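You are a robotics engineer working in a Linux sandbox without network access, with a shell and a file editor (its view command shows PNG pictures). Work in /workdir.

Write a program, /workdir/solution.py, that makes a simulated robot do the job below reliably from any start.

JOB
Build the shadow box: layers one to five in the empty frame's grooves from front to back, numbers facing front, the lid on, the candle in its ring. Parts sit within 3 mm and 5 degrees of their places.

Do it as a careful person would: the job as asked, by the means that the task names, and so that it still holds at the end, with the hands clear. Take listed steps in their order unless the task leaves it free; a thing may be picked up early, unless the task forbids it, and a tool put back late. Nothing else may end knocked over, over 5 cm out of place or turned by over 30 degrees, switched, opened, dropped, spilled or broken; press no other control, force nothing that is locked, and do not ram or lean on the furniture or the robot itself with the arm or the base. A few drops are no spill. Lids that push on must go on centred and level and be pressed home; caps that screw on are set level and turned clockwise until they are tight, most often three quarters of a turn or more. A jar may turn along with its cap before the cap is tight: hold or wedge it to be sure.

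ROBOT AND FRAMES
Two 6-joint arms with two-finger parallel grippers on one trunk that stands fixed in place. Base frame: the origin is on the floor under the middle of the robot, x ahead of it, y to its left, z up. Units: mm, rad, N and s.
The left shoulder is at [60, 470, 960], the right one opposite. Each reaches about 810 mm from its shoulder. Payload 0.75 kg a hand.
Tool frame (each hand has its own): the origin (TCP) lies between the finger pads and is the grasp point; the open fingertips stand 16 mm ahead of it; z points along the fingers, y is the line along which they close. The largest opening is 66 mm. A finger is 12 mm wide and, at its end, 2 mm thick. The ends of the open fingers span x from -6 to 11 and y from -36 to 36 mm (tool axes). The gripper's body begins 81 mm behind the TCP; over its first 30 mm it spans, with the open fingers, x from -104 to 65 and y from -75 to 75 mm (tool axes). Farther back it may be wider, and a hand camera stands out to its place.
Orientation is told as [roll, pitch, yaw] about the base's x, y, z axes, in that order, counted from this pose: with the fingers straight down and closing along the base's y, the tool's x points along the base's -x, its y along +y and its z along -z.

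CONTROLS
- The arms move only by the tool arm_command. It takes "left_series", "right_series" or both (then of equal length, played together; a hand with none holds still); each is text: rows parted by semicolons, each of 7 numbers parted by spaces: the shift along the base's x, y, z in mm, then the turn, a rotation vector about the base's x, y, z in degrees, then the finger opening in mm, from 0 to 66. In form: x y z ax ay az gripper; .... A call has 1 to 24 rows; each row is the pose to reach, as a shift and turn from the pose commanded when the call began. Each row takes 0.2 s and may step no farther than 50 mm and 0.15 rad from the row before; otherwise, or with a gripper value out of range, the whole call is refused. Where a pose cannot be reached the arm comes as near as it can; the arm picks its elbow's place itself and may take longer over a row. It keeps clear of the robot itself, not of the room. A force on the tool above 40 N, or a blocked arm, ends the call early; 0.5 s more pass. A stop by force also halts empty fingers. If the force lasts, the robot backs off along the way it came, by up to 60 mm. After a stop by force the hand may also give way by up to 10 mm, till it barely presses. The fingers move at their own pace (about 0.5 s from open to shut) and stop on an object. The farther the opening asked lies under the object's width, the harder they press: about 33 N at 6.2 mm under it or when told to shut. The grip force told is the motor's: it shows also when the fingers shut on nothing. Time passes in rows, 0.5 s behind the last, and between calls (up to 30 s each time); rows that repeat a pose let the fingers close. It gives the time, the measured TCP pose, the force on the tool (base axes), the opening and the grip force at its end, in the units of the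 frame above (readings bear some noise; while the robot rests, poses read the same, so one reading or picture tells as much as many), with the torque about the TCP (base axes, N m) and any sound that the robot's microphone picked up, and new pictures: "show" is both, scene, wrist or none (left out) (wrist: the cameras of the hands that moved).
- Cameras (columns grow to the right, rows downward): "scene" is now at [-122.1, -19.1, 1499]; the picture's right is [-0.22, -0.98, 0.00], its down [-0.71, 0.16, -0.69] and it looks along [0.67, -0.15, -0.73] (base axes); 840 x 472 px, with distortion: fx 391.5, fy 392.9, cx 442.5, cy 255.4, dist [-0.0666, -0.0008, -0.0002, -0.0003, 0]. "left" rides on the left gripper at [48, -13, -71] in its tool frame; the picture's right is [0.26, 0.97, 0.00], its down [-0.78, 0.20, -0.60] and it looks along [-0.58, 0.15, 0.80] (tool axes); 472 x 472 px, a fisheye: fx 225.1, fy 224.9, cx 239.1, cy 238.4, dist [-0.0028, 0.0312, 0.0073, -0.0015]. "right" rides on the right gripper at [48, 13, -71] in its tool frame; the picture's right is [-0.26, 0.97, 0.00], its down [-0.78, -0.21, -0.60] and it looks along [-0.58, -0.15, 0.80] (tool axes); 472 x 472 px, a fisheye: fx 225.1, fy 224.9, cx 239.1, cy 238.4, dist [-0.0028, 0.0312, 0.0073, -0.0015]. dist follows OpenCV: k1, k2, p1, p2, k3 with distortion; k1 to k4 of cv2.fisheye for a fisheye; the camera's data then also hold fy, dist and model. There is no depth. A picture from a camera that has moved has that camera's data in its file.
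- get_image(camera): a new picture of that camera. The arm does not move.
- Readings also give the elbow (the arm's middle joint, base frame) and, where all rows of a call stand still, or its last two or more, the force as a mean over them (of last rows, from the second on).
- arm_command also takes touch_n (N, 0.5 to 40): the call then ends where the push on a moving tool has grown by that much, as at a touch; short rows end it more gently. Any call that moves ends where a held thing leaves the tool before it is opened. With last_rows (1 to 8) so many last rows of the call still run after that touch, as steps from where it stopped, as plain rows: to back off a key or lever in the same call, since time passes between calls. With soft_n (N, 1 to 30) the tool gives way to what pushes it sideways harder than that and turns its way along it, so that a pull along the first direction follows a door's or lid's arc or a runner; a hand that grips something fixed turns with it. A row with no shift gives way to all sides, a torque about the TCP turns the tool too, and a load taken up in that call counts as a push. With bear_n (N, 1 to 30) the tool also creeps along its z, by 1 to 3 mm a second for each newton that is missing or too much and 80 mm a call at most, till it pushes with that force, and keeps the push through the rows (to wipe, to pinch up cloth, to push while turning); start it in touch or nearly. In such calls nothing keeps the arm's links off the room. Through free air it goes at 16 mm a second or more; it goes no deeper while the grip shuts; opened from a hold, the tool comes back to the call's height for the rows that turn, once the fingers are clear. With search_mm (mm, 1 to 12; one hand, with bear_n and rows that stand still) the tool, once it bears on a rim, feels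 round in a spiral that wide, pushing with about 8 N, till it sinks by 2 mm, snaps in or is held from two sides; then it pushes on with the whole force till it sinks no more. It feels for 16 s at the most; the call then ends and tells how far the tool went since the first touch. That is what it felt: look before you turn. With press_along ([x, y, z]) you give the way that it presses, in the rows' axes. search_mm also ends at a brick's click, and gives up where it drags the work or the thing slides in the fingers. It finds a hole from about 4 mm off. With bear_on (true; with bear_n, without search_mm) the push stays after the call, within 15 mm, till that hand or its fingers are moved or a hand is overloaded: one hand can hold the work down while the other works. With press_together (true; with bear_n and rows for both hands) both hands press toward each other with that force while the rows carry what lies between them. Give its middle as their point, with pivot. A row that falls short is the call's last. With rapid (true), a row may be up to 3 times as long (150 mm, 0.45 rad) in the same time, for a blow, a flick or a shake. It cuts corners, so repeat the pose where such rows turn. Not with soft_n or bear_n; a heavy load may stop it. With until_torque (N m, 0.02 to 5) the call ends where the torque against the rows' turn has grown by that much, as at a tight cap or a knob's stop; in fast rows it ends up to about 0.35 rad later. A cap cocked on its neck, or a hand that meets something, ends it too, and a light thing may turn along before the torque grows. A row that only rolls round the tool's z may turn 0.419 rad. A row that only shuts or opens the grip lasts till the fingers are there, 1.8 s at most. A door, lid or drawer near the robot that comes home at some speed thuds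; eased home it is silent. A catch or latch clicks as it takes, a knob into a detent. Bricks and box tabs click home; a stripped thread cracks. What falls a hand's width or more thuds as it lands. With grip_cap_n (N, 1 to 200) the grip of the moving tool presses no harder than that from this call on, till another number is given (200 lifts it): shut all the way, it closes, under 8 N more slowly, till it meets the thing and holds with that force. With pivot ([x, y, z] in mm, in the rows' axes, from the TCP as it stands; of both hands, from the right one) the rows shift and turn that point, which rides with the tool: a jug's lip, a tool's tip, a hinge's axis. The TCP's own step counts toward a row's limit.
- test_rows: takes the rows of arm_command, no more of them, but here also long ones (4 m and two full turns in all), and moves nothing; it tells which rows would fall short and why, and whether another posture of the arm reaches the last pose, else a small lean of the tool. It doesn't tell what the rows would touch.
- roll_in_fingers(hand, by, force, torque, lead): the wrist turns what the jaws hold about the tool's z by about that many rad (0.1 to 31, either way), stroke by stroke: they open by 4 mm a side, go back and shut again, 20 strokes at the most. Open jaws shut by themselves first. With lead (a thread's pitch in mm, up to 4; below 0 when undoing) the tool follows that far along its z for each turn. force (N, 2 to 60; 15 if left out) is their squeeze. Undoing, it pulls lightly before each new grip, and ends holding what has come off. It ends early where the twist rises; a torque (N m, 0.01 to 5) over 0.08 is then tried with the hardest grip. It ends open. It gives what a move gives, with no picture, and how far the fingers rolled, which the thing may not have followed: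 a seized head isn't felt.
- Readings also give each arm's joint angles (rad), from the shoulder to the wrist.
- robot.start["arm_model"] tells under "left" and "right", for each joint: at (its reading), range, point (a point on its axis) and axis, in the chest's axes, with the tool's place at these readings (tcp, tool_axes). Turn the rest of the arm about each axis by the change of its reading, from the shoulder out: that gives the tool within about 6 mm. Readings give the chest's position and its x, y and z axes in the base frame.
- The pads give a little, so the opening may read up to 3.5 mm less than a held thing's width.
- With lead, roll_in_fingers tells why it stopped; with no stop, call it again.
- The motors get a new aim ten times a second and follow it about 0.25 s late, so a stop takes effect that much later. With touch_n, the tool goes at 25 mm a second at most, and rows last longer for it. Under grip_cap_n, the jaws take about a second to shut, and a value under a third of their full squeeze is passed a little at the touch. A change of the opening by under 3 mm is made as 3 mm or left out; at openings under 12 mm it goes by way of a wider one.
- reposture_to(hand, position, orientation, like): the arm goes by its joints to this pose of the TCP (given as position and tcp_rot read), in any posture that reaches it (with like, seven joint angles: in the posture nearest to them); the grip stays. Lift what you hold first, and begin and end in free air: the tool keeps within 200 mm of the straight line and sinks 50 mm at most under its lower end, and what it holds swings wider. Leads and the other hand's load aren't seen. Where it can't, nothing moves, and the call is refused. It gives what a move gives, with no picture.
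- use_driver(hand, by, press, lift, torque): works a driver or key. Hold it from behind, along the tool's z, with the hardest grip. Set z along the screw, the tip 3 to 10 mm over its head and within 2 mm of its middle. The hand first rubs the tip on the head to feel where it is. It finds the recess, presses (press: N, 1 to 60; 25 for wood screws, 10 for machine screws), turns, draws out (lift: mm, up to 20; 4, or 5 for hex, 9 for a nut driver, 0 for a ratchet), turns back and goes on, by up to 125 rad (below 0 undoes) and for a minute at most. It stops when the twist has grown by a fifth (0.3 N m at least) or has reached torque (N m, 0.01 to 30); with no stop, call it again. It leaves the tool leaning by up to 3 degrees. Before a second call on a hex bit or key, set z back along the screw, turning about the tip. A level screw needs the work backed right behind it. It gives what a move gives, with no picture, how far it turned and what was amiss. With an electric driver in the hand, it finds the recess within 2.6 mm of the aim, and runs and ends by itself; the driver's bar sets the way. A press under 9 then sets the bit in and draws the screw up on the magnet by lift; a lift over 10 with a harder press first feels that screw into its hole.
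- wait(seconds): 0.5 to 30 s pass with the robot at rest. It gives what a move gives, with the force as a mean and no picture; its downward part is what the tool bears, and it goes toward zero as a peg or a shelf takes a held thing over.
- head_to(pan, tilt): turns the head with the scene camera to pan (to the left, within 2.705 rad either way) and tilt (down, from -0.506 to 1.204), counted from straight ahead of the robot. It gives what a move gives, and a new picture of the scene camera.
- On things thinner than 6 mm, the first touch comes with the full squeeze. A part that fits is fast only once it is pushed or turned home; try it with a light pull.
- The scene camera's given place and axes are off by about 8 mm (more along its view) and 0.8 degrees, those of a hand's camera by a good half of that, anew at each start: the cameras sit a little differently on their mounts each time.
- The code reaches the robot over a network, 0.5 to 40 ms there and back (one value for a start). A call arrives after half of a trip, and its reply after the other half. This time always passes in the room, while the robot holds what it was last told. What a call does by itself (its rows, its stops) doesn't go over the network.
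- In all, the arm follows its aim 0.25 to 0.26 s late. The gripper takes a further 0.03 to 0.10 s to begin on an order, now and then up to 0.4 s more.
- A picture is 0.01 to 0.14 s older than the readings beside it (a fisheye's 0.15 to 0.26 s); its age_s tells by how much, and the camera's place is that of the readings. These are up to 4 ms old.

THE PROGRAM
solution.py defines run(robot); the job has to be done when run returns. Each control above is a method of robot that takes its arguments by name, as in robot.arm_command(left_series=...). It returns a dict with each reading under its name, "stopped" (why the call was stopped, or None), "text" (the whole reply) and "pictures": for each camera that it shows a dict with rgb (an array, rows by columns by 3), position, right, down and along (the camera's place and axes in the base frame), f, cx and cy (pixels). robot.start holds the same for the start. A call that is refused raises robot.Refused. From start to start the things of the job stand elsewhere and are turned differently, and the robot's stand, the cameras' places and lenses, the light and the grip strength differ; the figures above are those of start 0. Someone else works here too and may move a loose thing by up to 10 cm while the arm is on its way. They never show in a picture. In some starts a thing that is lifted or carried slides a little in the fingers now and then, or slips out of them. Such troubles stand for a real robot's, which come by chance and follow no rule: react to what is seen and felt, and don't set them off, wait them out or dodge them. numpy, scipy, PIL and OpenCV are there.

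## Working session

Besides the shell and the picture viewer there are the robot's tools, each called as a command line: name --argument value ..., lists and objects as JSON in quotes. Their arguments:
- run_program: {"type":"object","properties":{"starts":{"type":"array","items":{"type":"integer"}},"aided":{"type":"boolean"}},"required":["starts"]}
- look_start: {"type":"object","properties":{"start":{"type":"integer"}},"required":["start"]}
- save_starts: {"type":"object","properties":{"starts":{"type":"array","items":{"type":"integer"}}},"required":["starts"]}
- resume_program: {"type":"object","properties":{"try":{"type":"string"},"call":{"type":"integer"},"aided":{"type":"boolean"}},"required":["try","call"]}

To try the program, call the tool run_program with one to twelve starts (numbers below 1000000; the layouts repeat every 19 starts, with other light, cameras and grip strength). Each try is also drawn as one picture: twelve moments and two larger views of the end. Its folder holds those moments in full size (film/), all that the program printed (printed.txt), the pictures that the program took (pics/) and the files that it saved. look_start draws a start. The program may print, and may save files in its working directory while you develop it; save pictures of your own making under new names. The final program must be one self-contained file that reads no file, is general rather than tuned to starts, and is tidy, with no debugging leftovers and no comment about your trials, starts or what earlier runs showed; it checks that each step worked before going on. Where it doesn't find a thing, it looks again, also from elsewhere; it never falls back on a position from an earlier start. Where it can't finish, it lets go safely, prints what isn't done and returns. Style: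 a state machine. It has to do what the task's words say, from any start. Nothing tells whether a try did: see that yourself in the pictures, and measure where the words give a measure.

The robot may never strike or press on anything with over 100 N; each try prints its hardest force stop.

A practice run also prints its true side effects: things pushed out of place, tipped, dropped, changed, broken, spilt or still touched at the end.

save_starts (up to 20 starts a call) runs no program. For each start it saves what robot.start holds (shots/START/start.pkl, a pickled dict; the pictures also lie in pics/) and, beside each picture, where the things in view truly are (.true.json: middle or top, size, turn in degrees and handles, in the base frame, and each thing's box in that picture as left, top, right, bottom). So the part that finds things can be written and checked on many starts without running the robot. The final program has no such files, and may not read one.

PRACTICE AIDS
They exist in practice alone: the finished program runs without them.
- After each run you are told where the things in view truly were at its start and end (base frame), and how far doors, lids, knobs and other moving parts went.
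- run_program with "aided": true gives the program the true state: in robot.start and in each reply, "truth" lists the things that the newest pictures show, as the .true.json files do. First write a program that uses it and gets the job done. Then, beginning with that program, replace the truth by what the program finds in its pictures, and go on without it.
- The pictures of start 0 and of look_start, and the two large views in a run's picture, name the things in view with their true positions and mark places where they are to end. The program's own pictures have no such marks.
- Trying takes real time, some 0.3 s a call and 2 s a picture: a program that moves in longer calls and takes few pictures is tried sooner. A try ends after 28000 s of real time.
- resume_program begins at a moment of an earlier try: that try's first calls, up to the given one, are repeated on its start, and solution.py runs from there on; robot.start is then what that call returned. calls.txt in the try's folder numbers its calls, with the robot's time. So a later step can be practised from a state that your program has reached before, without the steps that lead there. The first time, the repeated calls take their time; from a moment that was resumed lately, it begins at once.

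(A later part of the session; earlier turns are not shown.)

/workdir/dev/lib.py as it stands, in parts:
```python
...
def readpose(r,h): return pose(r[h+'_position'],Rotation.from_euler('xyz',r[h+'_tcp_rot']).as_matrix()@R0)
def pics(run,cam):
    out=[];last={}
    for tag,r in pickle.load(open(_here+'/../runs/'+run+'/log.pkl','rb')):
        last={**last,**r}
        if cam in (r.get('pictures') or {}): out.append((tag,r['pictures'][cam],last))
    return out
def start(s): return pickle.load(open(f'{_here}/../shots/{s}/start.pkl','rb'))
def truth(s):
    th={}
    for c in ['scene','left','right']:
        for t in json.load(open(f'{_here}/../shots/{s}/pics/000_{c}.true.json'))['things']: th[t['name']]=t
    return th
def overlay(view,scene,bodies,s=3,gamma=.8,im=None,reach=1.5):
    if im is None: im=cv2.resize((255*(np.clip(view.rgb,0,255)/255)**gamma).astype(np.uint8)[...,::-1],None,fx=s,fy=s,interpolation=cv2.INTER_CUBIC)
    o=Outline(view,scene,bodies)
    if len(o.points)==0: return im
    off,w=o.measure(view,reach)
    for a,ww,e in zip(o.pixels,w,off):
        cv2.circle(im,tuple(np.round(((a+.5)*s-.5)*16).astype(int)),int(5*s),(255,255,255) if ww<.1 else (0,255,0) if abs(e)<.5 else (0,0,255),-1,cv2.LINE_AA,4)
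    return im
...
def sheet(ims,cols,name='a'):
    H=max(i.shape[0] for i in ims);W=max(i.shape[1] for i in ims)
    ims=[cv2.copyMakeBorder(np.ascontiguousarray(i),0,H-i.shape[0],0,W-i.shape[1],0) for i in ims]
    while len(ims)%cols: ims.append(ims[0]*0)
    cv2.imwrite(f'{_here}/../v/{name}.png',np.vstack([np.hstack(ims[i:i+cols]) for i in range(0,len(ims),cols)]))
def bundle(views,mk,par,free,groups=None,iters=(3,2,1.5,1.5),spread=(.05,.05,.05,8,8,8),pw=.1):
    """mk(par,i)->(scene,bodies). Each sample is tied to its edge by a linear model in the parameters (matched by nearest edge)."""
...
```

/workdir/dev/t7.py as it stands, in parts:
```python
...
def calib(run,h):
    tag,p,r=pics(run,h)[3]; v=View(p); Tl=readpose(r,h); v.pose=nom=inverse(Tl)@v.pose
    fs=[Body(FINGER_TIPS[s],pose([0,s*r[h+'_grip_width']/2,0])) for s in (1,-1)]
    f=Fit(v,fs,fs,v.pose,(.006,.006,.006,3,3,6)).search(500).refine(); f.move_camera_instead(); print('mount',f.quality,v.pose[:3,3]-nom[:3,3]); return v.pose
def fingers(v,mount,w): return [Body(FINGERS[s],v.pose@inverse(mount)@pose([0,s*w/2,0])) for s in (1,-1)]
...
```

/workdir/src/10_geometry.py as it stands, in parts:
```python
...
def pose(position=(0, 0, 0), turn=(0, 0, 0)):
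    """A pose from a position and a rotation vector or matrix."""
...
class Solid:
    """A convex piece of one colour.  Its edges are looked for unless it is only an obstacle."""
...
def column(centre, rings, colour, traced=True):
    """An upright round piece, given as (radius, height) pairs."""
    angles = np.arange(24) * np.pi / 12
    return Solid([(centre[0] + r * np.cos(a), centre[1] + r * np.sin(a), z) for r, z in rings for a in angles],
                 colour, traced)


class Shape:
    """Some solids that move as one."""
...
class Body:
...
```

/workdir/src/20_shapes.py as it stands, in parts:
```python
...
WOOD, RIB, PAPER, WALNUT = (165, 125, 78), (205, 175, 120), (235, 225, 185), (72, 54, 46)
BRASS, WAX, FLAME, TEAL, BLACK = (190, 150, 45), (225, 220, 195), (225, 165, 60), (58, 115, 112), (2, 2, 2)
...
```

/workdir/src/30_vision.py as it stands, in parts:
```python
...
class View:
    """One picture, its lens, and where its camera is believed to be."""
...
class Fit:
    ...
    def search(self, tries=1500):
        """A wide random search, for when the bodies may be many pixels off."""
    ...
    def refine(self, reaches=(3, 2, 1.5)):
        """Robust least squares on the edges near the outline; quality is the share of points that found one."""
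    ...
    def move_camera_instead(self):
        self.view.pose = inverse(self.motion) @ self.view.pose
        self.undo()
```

View /workdir/v/a.png

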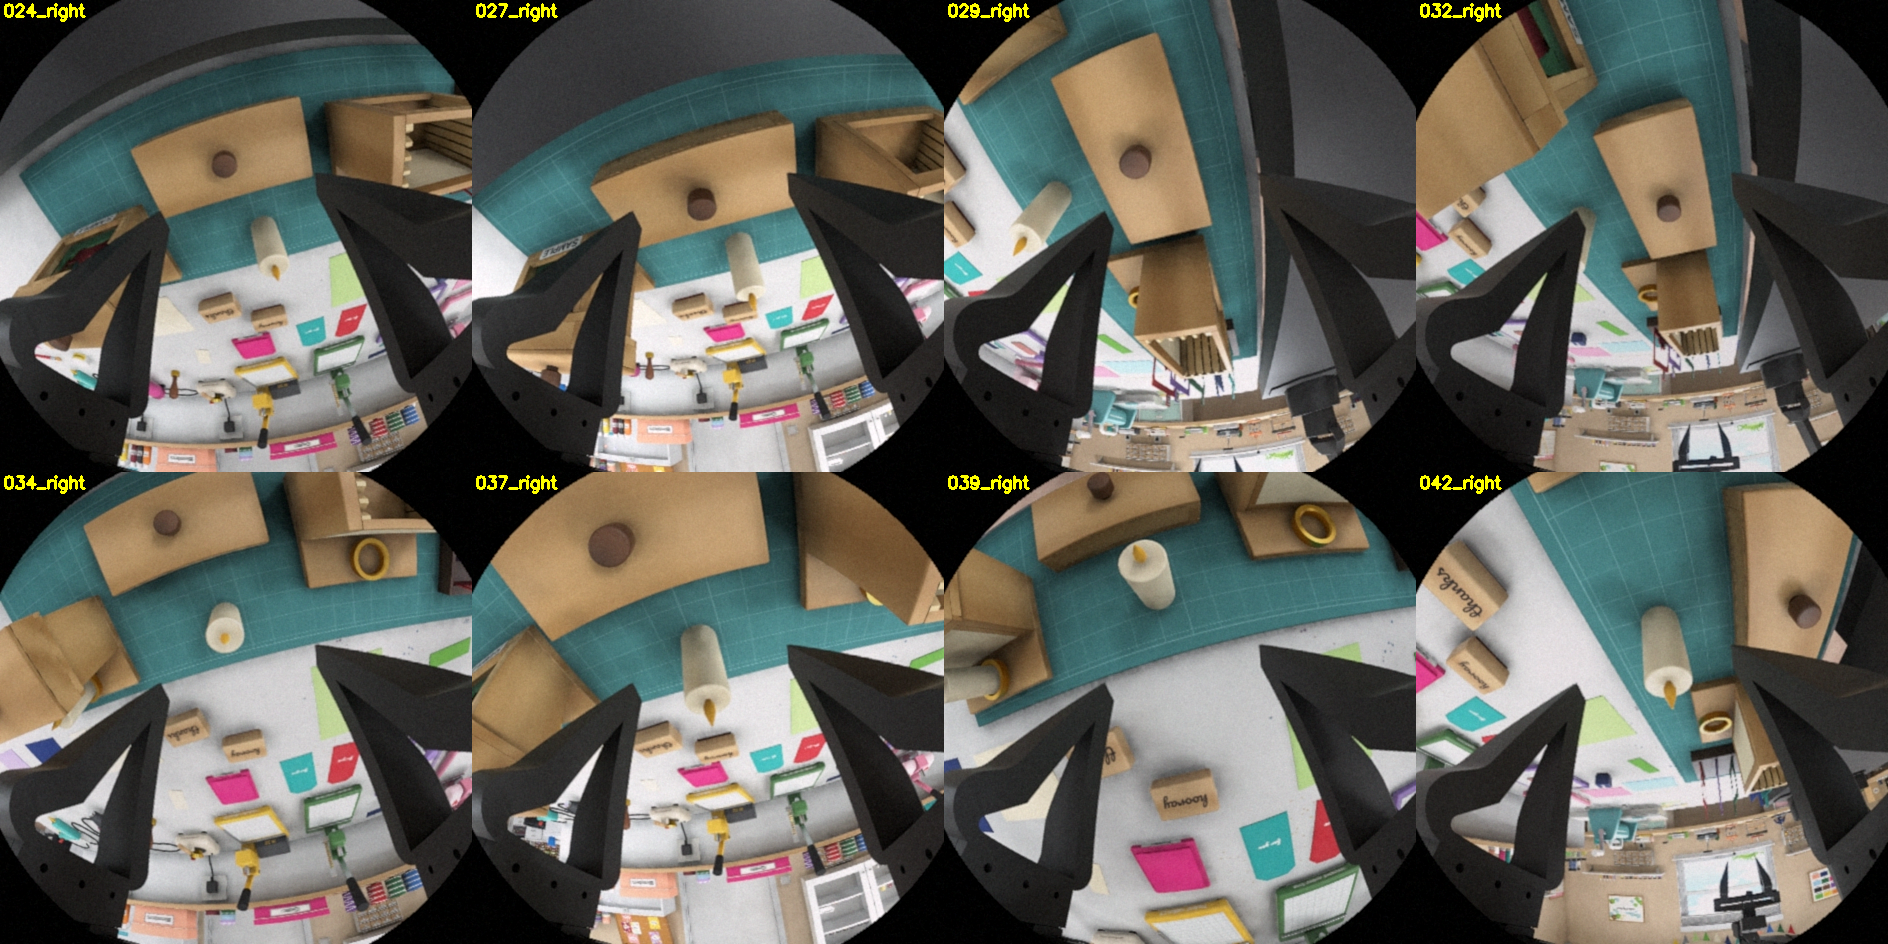

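```bash
cd /workdir && cat >> src/20_shapes.py <<'EOF'


def both_sides(xs, ys, zs, colour, traced=True):
    return [box([side * x for x in xs], ys, zs, colour, traced) for side in (1, -1)]


def ring_solids(centre, inner, outer, zs):
    angles = np.arange(17) * np.pi / 8
    return [Solid([(centre[0] + r * np.cos(a), centre[1] + r * np.sin(a), z)
                   for r in (inner, outer) for a in pair for z in zs], BRASS) for pair in zip(angles, angles[1:])]
EOF
cat > dev/t8.py <<'EOF'
from lib import *
from t7 import calib,fingers
def frame(q):
    s=[box((-70,70),(0,115),(0,q['base']),WOOD),*both_sides((60,70),(0,66),(0,106),WOOD),box((-61,61),(0,6),(95.4,106),WOOD),box((-61,61),(60,66),(95.4,106),WOOD),
       box((-61,61),(0,6),(0,21.2),WOOD),box((-61,61),(60,66),(0,21.2),WOOD),*both_sides((53.5,61),(0,6),(0,100),WOOD),*both_sides((53.5,61),(60,66),(0,100),WOOD),
       box((-53.5,53.5),(63,65.9),(21,95.5),PAPER),*both_sides((54,60),(6,60),(0,99),(110,90,55))]
    for k in range(6):
        s+=both_sides((54,60),(6 if k==0 else 7.6+10*k,60 if k==5 else 10.4+10*k),(105.7,106),RIB)
    s+=ring_solids((0,q['ry']),q['ri'],q['ro'],(5,q['rz']))
    return Shape(s)
def lid(q): return Shape([box((-q['lx'],q['lx']),(-q['ly'],q['ly']),(0,q['lz']),WOOD),column((0,0),[(q['kr'],q['lz']-1),(q['kr'],q['kz'])],(95,65,55))])
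def candle(q): return Shape([column((0,0),[(q['cr'],0),(q['cr'],q['cz'])],WAX),column((0,0),[(2.5,q['cz']),(q['fr'],q['cz']+7),(.5,q['fz'])],FLAME)])
par=dict(base=10.3,ry=90,ri=16.5,ro=22,rz=18,lx=74,ly=37,lz=33,kr=9,kz=53,cr=15,cz=68,fr=4,fz=88,x1=0,y1=0,a1=0,x2=0,y2=0)
mat=Body(Shape([box((-390,390),(-117.5,117.5),(-9,0),TEAL)]),pose([301,25,749],[0,0,-89*DEG]))
if __name__=='__main__':
  mount=calib('005_start8','right'); L=pics('005_start8','right')[:8]; V=[]
  for tag,p,r in L: v=View(p); v.pose=readpose(r,'right')@mount; V.append(v)
  def mk(q,i):
    bs=[Body(frame(q),pose([293,65,749],[0,0,-89*DEG])@pose([0,-57.5,0])),Body(lid(q),pose([262+q['x1'],-112+q['y1'],749],[0,0,(-89+q['a1'])*DEG])),Body(candle(q),pose([362+q['x2'],-94+q['y2'],749]))]
    return bs+[mat]+fingers(V[i],mount,66),bs
  for i,v in enumerate(V):
    sc,bs=mk(par,i); f=Fit(v,sc,bs,v.pose,(.035,.035,.035,5,5,5)).search().refine(); f.move_camera_instead(); print(i,f.quality,f.count,f.twist.round(3))
  par,tot=bundle(V,mk,par,[k for k in par if k not in ('lx',)],iters=(3,3,3,2,1.5,1.5),pw=.3)
  sheet([overlay(V[i],*mk(par,i),3,.8)[y:y+750,300:1350] for i,y in ((1,200),(4,0),(6,0),(7,200))],2)
EOF
cd dev && time python t8.py
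```

```text
mount 0.86 [-5.13816204 -0.5434185   3.94564682]
0 0.8220064522060399 372 [0. 0. 0. 0. 0. 0.]
1 0.762072016898372 380 [0. 0. 0. 0. 0. 0.]
2 0.7710480221125058 678 [0. 0. 0. 0. 0. 0.]
3 0.808695652173913 460 [0. 0. 0. 0. 0. 0.]
4 0.6722763766355376 388 [0. 0. 0. 0. 0. 0.]
5 0.7372448979591837 392 [0. 0. 0. 0. 0. 0.]
6 0.7748768353070759 464 [0. 0. 0. 0. 0. 0.]
7 0.7460992979188249 428 [0. 0. 0. 0. 0. 0.]
3 4536 0.82 0.198 {'base': 10.85, 'ry': 92.0, 'ri': 16.12, 'ro': 21.9, 'rz': 20.0, 'ly': 36.84, 'lz': 33.68, 'kr': 9.57, 'kz': 52.68, 'cr': 15.13, 'cz': 69.09, 'fr': 3.53, 'fz': 89.16, 'x1': 1.28, 'y1': -1.51, 'a1': -0.02, 'x2': 1.39, 'y2': -0.86}
3 4401 0.82 0.189 {'base': 10.88, 'ry': 92.2, 'ri': 16.34, 'ro': 22.05, 'rz': 21.09, 'ly': 36.82, 'lz': 33.7, 'kr': 9.58, 'kz': 52.69, 'cr': 15.14, 'cz': 69.19, 'fr': 3.46, 'fz': 89.51, 'x1': 1.33, 'y1': -1.56, 'a1': -0.01, 'x2': 1.46, 'y2': -0.89}
3 4416 0.82 0.19 {'base': 10.89, 'ry': 92.13, 'ri': 16.67, 'ro': 22.08, 'rz': 21.21, 'ly': 36.82, 'lz': 33.7, 'kr': 9.58, 'kz': 52.69, 'cr': 15.14, 'cz': 69.17, 'fr': 3.47, 'fz': 89.54, 'x1': 1.34, 'y1': -1.56, 'a1': -0.0, 'x2': 1.47, 'y2': -0.88}
2 4418 0.83 0.183 {'base': 10.87, 'ry': 92.11, 'ri': 16.81, 'ro': 22.1, 'rz': 21.3, 'ly': 36.81, 'lz': 33.71, 'kr': 9.58, 'kz': 52.65, 'cr': 15.15, 'cz': 69.16, 'fr': 3.45, 'fz': 89.62, 'x1': 1.34, 'y1': -1.57, 'a1': 0.0, 'x2': 1.48, 'y2': -0.89}
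1.5 4409 0.83 0.173 {'base': 10.86, 'ry': 92.09, 'ri': 16.84, 'ro': 22.09, 'rz': 21.32, 'ly': 36.81, 'lz': 33.71, 'kr': 9.59, 'kz': 52.63, 'cr': 15.16, 'cz': 69.16, 'fr': 3.43, 'fz': 89.71, 'x1': 1.37, 'y1': -1.58, 'a1': 0.01, 'x2': 1.5, 'y2': -0.88}
1.5 4410 0.83 0.172 {'base': 10.87, 'ry': 92.09, 'ri': 16.87, 'ro': 22.1, 'rz': 21.37, 'ly': 36.81, 'lz': 33.72, 'kr': 9.59, 'kz': 52.64, 'cr': 15.16, 'cz': 69.16, 'fr': 3.44, 'fz': 89.65, 'x1': 1.37, 'y1': -1.58, 'a1': 0.01, 'x2': 1.5, 'y2': -0.88}
real	0m24.879s
user	0m32.633s
sys	0m1.117s
```

View /workdir/v/a.png

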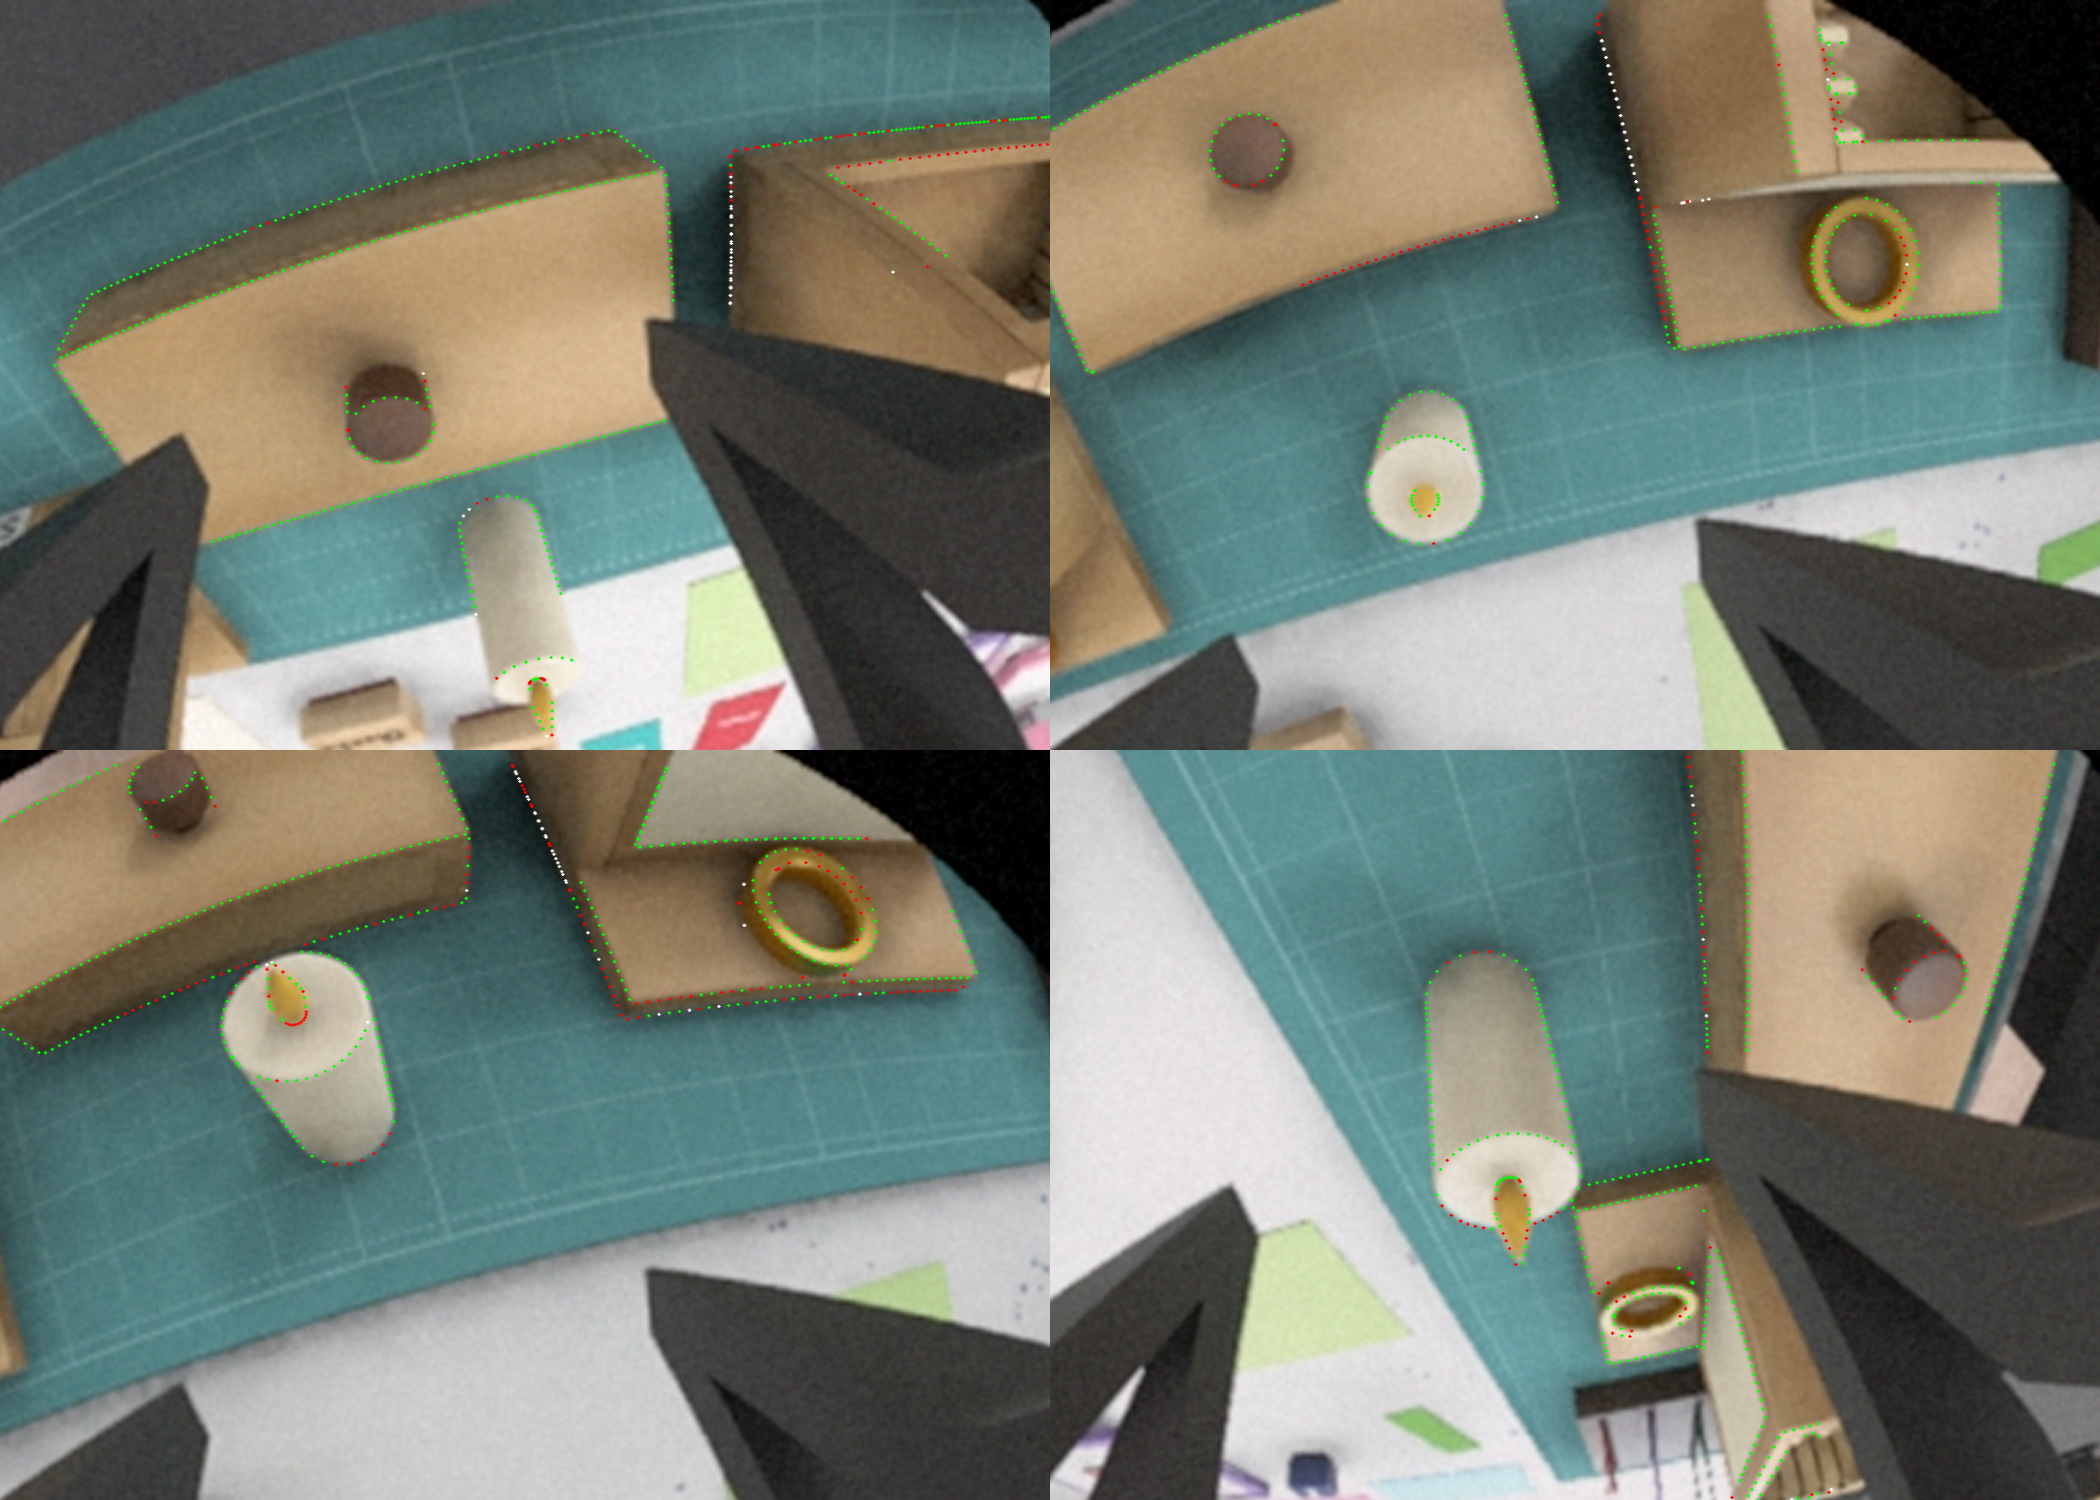

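```bash
cd /workdir
cd dev && python -c "
from lib import *
s=start(0); print(s.keys()); import pprint; pprint.pprint(s['arm_model'],width=200)
for k in range(19):
    t=truth(k); f=t['empty shadow frame']; print(k,t['slotted layer holder']['centre'][:2],f['centre'][:2],f['yaw'],t['shadow frame lid']['centre'][:2],t['battery candle']['centre'][:2], start(k)['arm_model']['left']['joints'][0]['point'] if 'joints' in start(k)['arm_model']['left'] else '')
"; cat ../runs/004_start6/printed.txt | tail -60
```

```text
dict_keys(['stopped', 'text', 'time', 'left_position', 'left_tcp_rot', 'left_contact_force', 'left_wrist_torque', 'left_grip_width', 'left_grip_force', 'left_joint angles', 'left_elbow', 'right_position', 'right_tcp_rot', 'right_contact_force', 'right_wrist_torque', 'right_grip_width', 'right_grip_force', 'right_joint angles', 'right_elbow', 'chest position', 'chest axes', 'head pan, tilt', 'pictures', 'arm_model'])
{'left': {'at': [1.08507, 0.46077, 0.0, 0.98454, 0.00052, 1.71304, 1.08036],
          'axis': [[0.0, 0.0, -1.0], [0.8843, 0.4669, 0.0], [0.0, 0.0, 0.0], [0.8843, 0.4669, 0.0], [-0.4632, 0.8774, -0.1253], [0.8844, 0.4668, -0.0005], [0.0082, -0.0145, 0.9999]],
          'point': [[60.0, 470.0, -48.1], [60.0, 470.0, 0.0], [60.0, 470.0, 0.0], [147.2, 304.9, 242.2], [239.8, 129.4, 267.3], [286.1, 41.7, 279.8], [285.3, 43.2, 175.1]],
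          'range': [[-3.05433, 3.05433], [-1.81514, 1.22173], [0.0, 0.0], [0.03491, 3.10669], [-3.05433, 3.05433], [-1.8326, 2.19911], [-3.05433, 3.05433]],
          'slides': [False, False, False, False, False, False, False],
          'tcp': [284.6, 44.6, 80.1],
          'tool_axes': [[-1.0, 0.004, 0.0074], [0.0041, 0.9999, 0.0144], [-0.0074, 0.0145, -0.9999]]},
 'right': {'at': [0.86359, 0.02531, 0.0, 1.36432, 0.00017, 1.76715, 0.8601],
           'axis': [[0.0, 0.0, 1.0], [-0.7602, 0.6497, 0.0], [0.0, 0.0, 0.0], [-0.7602, 0.6497, 0.0], [0.6391, 0.7477, 0.1802], [-0.7602, 0.6497, 0.0001], [-0.01, -0.0115, -0.9999]],
           'point': [[60.0, -470.0, -48.0], [60.0, -470.0, 0.0], [60.0, -470.0, 0.0], [103.6, -419.0, 298.4], [231.4, -269.4, 334.4], [295.3, -194.7, 352.4], [294.3, -195.9, 247.7]],
           'range': [[-3.05433, 3.05433], [-1.81514, 1.22173], [0.0, 0.0], [0.03491, 3.10669], [-3.05433, 3.05433], [-1.8326, 2.19911], [-3.05433, 3.05433]],
           'slides': [False, False, False, False, False, False, False],
           'tcp': [293.4, -197.0, 152.7],
           'tool_axes': [[-1.0, -0.0026, 0.0092], [-0.0027, 0.9999, -0.0115], [-0.0092, -0.0115, -0.9999]]}}
0 [448.0, 65.0] [440.0, -121.0] -64.0 [408.0, -297.0] [522.0, -295.0] 
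1 [297.0, 117.0] [290.0, -68.0] -90.0 [258.0, -245.0] [344.0, -248.0] 
2 [298.0, 243.0] [296.0, 96.0] -173.0 [255.0, -119.0] [342.0, -112.0] 
3 [348.0, 63.0] [318.0, -117.0] 133.0 [312.0, -300.0] [405.0, -298.0] 
4 [398.0, 212.0] [369.0, 41.0] 99.0 [354.0, -150.0] [455.0, -134.0] 
5 [348.0, 215.0] [342.0, 28.0] 164.0 [308.0, -147.0] [421.0, -131.0] 
6 [341.0, 51.0] [336.0, -134.0] -89.0 [307.0, -311.0] [406.0, -293.0] 
7 [395.0, 74.0] [388.0, -111.0] -90.0 [356.0, -288.0] [456.0, -270.0] 
8 [299.0, 250.0] [293.0, 65.0] -89.0 [262.0, -112.0] [362.0, -94.0] 
9 [298.0, 322.0] [292.0, 136.0] -90.0 [261.0, -41.0] [361.0, -23.0] 
10 [346.0, 129.0] [341.0, -56.0] -89.0 [311.0, -234.0] [411.0, -216.0] 
11 [304.0, 157.0] [294.0, -28.0] -91.0 [260.0, -205.0] [360.0, -189.0] 
12 [295.0, 150.0] [290.0, -35.0] -89.0 [260.0, -213.0] [360.0, -194.0] 
13 [389.0, 91.0] [385.0, -94.0] -89.0 [355.0, -272.0] [455.0, -253.0] 
14 [350.0, 184.0] [341.0, 6.0] 148.0 [312.0, -179.0] [412.0, -161.0] 
15 [344.0, 162.0] [316.0, -7.0] 136.0 [302.0, -199.0] [403.0, -183.0] 
16 [348.0, 215.0] [341.0, 30.0] -90.0 [308.0, -147.0] [408.0, -130.0] 
17 [349.0, 179.0] [296.0, -17.0] 94.0 [303.0, -182.0] [403.0, -167.0] 
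18 [300.0, 101.0] [289.0, -102.0] -171.0 [255.0, -261.0] [371.0, -232.0] 
0 1 [ 0.  -0.1 -0.1] [0. 0. 0.] [4.3, 5.0, -0.1] 36.6 [0.927, 0.23, 0.0, 1.578, 0.005, 1.333, -0.674]
0 1 [0. 0. 0.] [0. 0. 0.] [3.3, 4.0, 0.6] 37.4 [0.927, 0.23, 0.0, 1.578, 0.005, 1.332, -0.674]
0 1 [ 0.  -0.1  0. ] [0. 0. 0.] [1.5, 3.5, 0.2] 38.1 [0.927, 0.23, 0.0, 1.578, 0.005, 1.332, -0.674]
0 1 [ 0.3 -0.1  0. ] [0. 0. 0.] [1.3, 3.1, -0.5] 38.8 [0.925, 0.23, 0.0, 1.578, 0.005, 1.332, -0.675]
0 1 [ 0.5 -0.6  0.1] [0. 0. 0.] [0.2, 0.2, -2.7] 39.5 [0.923, 0.23, 0.0, 1.578, 0.005, 1.332, -0.677]
0 1 [ 0.5 -0.3  0. ] [0. 0. 0.] [-0.1, -0.5, -1.7] 40.3 [0.922, 0.23, 0.0, 1.578, 0.005, 1.332, -0.679]
0 -1 [0.1 0.  0. ] [0. 0. 0.] [-0.7, -0.6, -2.0] 41.0 [0.922, 0.23, 0.0, 1.578, 0.005, 1.332, -0.679]
0 -1 [0.  0.1 0.1] [0. 0. 0.] [1.2, 2.7, -0.7] 41.7 [0.922, 0.23, 0.0, 1.578, 0.005, 1.332, -0.679]
0 -1 [0. 0. 0.] [0. 0. 0.] [2.4, 2.5, -0.1] 42.4 [0.922, 0.23, 0.0, 1.578, 0.005, 1.332, -0.679]
0 -1 [0. 0. 0.] [ 0.    0.   -0.11] [3.3, 3.7, 0.5] 43.2 [0.922, 0.23, 0.0, 1.578, 0.005, 1.332, -0.677]
0 -1 [-0.6  0.7 -0.7] [ 0.12 -0.11 -0.  ] [3.9, 4.9, 0.5] 43.9 [0.925, 0.23, 0.0, 1.58, 0.005, 1.33, -0.675]
0 -1 [-0.5 -0.2 -0.2] [-0.12  0.11  0.  ] [4.1, 4.8, 0.7] 44.6 [0.925, 0.23, 0.0, 1.581, 0.005, 1.33, -0.674]
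0 -1 [-0.7  0.6  0. ] [0. 0. 0.] [4.0, 4.9, 0.0] 45.3 [0.927, 0.229, 0.0, 1.581, 0.005, 1.33, -0.672]
0 -1 [-0.8  0.3 -0.2] [0. 0. 0.] [3.3, 4.7, 0.5] 46.0 [0.93, 0.23, 0.0, 1.581, 0.005, 1.33, -0.67]
0 3 [-0.5 -0.4  0. ] [-0.   -0.    0.11] [0.8, 0.9, -0.1] 46.8 [0.93, 0.227, 0.0, 1.583, 0.005, 1.328, -0.67]
0 3 [ 2.3 -0.9  0.7] [ 0.12 -0.11 -0.  ] [-2.4, -2.5, -2.9] 47.5 [0.923, 0.227, 0.0, 1.581, 0.005, 1.328, -0.675]
0 3 [2.9 0.6 2.7] [ 0.29 -0.28 -0.  ] [-2.0, -3.1, -2.8] 48.2 [0.92, 0.227, 0.0, 1.573, 0.003, 1.33, -0.681]
0 -3 [ 0.5 -0.1  1. ] [ 0.01 -0.23 -0.52] [0.4, 1.0, 0.4] 48.9 [0.92, 0.227, 0.0, 1.569, 0.002, 1.332, -0.672]
0 -3 [-1.9  0.9 -0.5] [-0.12  0.11  0.  ] [2.3, 3.9, 0.7] 49.6 [0.925, 0.227, 0.0, 1.571, 0.002, 1.333, -0.667]
0 -3 [-3.6 -0.7 -3.1] [-0.47  0.39  0.  ] [4.1, 5.5, 0.7] 50.4 [0.93, 0.227, 0.0, 1.583, 0.002, 1.332, -0.66]
1 1 [-0.5  0.3  0. ] [ 0.   -0.11 -0.  ] [1.4, 1.6, -0.1] 51.1 [0.932, 0.227, 0.0, 1.583, 0.0, 1.332, -0.658]
1 1 [-0.4  0.1  0.1] [0. 0. 0.] [1.3, 2.7, -0.6] 51.8 [0.934, 0.227, 0.0, 1.583, 0.0, 1.332, -0.656]
1 1 [-0.9  0.8 -0.2] [0. 0. 0.] [0.4, 0.1, -1.4] 52.5 [0.935, 0.227, 0.0, 1.583, 0.0, 1.332, -0.654]
1 1 [-0.4  0.5  0.3] [0. 0. 0.] [-2.4, -1.8, -1.9] 53.3 [0.937, 0.227, 0.0, 1.581, 0.0, 1.332, -0.653]
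1 1 [0.6 1.2 1.3] [ 0.18 -0.23 -0.  ] [-1.0, -2.4, -3.1] 54.0 [0.937, 0.227, 0.0, 1.576, 0.0, 1.332, -0.653]
1 1 [-0.9  1.3  1.2] [0.11 0.06 0.  ] [-2.1, -1.8, -2.1] 54.7 [0.942, 0.227, 0.0, 1.573, 0.0, 1.333, -0.649]
1 -1 [0.  0.  0.1] [0. 0. 0.] [-1.5, -1.9, -0.9] 55.4 [0.942, 0.227, 0.0, 1.573, 0.0, 1.333, -0.649]
1 -1 [0. 0. 0.] [0. 0. 0.] [1.5, 0.9, 0.3] 56.1 [0.942, 0.227, 0.0, 1.573, 0.0, 1.333, -0.649]
1 -1 [0. 0. 0.] [0. 0. 0.] [1.4, 3.5, 0.5] 56.9 [0.942, 0.227, 0.0, 1.573, 0.0, 1.333, -0.649]
1 -1 [0. 0. 0.] [0. 0. 0.] [1.9, 3.3, 0.2] 57.6 [0.941, 0.227, 0.0, 1.573, 0.0, 1.333, -0.651]
1 -1 [ 0.3 -1.  -1. ] [-0.12  0.06  0.  ] [2.9, 5.3, 0.8] 58.3 [0.941, 0.227, 0.0, 1.576, 0.0, 1.333, -0.651]
1 -1 [ 0.4 -0.8 -0.2] [-0.06 -0.   -0.  ] [3.4, 4.2, 0.7] 59.0 [0.937, 0.227, 0.0, 1.578, 0.0, 1.333, -0.653]
1 -1 [-0.4 -1.9 -1.4] [-0.12  0.11  0.  ] [3.2, 6.0, 0.0] 59.8 [0.935, 0.225, 0.0, 1.585, 0.0, 1.333, -0.654]
1 -1 [ 0.2 -0.9  0.4] [0. 0. 0.] [3.9, 5.1, 0.1] 60.5 [0.934, 0.222, 0.0, 1.587, 0.0, 1.332, -0.656]
1 3 [0. 0. 0.] [0. 0. 0.] [-0.5, 0.2, -1.1] 61.2 [0.934, 0.222, 0.0, 1.587, 0.0, 1.332, -0.656]
1 3 [0.6 1.2 1.5] [ 0.18 -0.17 -0.  ] [-2.5, -2.4, -1.9] 61.9 [0.935, 0.223, 0.0, 1.581, 0.0, 1.332, -0.654]
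1 3 [-0.2  3.7  3.3] [ 0.41 -0.34 -0.  ] [-2.6, -4.5, -2.2] 62.6 [0.941, 0.223, 0.0, 1.571, 0.0, 1.333, -0.651]
1 -3 [0.  0.1 0.1] [0. 0. 0.] [1.1, 1.0, 2.0] 63.4 [0.941, 0.223, 0.0, 1.571, 0.0, 1.333, -0.651]
1 -3 [-1.  -1.9 -2.7] [-0.29  0.22  0.  ] [2.7, 4.2, 1.0] 64.1 [0.939, 0.223, 0.0, 1.58, 0.0, 1.332, -0.651]
1 -3 [ 0.4 -1.9 -1.7] [-0.23  0.17  0.  ] [2.8, 4.9, 1.0] 64.8 [0.935, 0.222, 0.0, 1.585, 0.0, 1.332, -0.654]
2 1 [ 0.4 -0.9 -0.4] [-0.06  0.11  0.  ] [3.7, 5.8, 0.6] 65.5 [0.935, 0.222, 0.0, 1.587, 0.0, 1.332, -0.656]
2 1 [-0.1  0.   0.4] [ 0.06  0.   -0.  ] [3.9, 4.0, -0.9] 66.3 [0.935, 0.222, 0.0, 1.587, 0.0, 1.332, -0.656]
2 1 [-0.3 -0.2  0.4] [-0.06 -0.    0.  ] [1.5, 3.8, -1.5] 67.0 [0.935, 0.22, 0.0, 1.587, 0.0, 1.333, -0.656]
2 1 [-0.3 -0.8  0.4] [-0.12  0.06  0.  ] [1.5, 2.4, -0.8] 67.7 [0.934, 0.22, 0.0, 1.587, 0.0, 1.337, -0.658]
2 1 [-0.6 -0.7  0.1] [-0.23  0.17 -0.  ] [0.5, 1.4, -2.3] 68.4 [0.934, 0.22, 0.0, 1.587, 0.0, 1.34, -0.658]
2 1 [ 0.  -0.1  0. ] [0. 0. 0.] [1.4, 1.1, -2.7] 69.2 [0.934, 0.22, 0.0, 1.587, 0.0, 1.34, -0.658]
2 -1 [0. 0. 0.] [0. 0. 0.] [0.6, 1.0, -2.8] 69.9 [0.934, 0.22, 0.0, 1.587, 0.0, 1.34, -0.658]
2 -1 [0.1 0.  0. ] [0. 0. 0.] [1.6, 2.5, -1.0] 70.6 [0.934, 0.22, 0.0, 1.587, 0.0, 1.34, -0.658]
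2 -1 [0.1 0.3 0. ] [0.11 0.   0.  ] [1.6, 2.6, -0.7] 71.3 [0.934, 0.22, 0.0, 1.587, 0.0, 1.34, -0.658]
2 -1 [0.4 0.4 0.1] [ 0.12 -0.11  0.  ] [1.3, 3.7, 0.9] 72.0 [0.934, 0.22, 0.0, 1.587, 0.0, 1.337, -0.658]
2 -1 [0.4 0.5 0. ] [ 0.12 -0.11 -0.  ] [3.4, 4.7, 0.4] 72.8 [0.934, 0.22, 0.0, 1.587, 0.0, 1.333, -0.658]
2 -1 [ 0.3  0.3 -0.3] [ 0.17 -0.11 -0.  ] [2.7, 3.5, 0.7] 73.5 [0.934, 0.22, 0.0, 1.587, 0.0, 1.33, -0.658]
2 -1 [ 0.3  0.4 -0.1] [ 0.12 -0.11 -0.  ] [3.0, 4.1, 1.1] 74.2 [0.934, 0.22, 0.0, 1.587, 0.0, 1.328, -0.658]
2 -1 [-0.1  0.1 -0.8] [0. 0. 0.] [2.5, 2.9, 1.6] 74.9 [0.934, 0.22, 0.0, 1.592, 0.0, 1.325, -0.658]
2 3 [-0.2 -0.3  0. ] [-0.12  0.06  0.  ] [1.2, 3.0, -1.1] 75.7 [0.934, 0.22, 0.0, 1.592, 0.0, 1.325, -0.658]
2 3 [-1.3 -1.7  0. ] [-0.41  0.28  0.  ] [1.4, -0.2, -2.8] 76.4 [0.934, 0.22, 0.0, 1.592, 0.0, 1.335, -0.658]
2 3 [-0.1 -0.4  1.2] [-0.18  0.17 -0.  ] [-0.5, 0.3, -3.8] 77.1 [0.934, 0.218, 0.0, 1.587, 0.0, 1.344, -0.658]
2 -3 [0. 0. 0.] [0. 0. 0.] [-0.1, 1.8, -0.7] 77.8 [0.934, 0.218, 0.0, 1.587, 0.0, 1.344, -0.658]
2 -3 [1.5 1.8 0. ] [ 0.47 -0.39  0.  ] [3.8, 4.2, -0.3] 78.5 [0.934, 0.22, 0.0, 1.587, 0.0, 1.332, -0.658]
2 -3 [-0.3  0.  -2. ] [ 0.12 -0.06 -0.  ] [2.6, 3.5, 1.1] 79.3 [0.934, 0.22, 0.0, 1.593, 0.0, 1.325, -0.658]
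```

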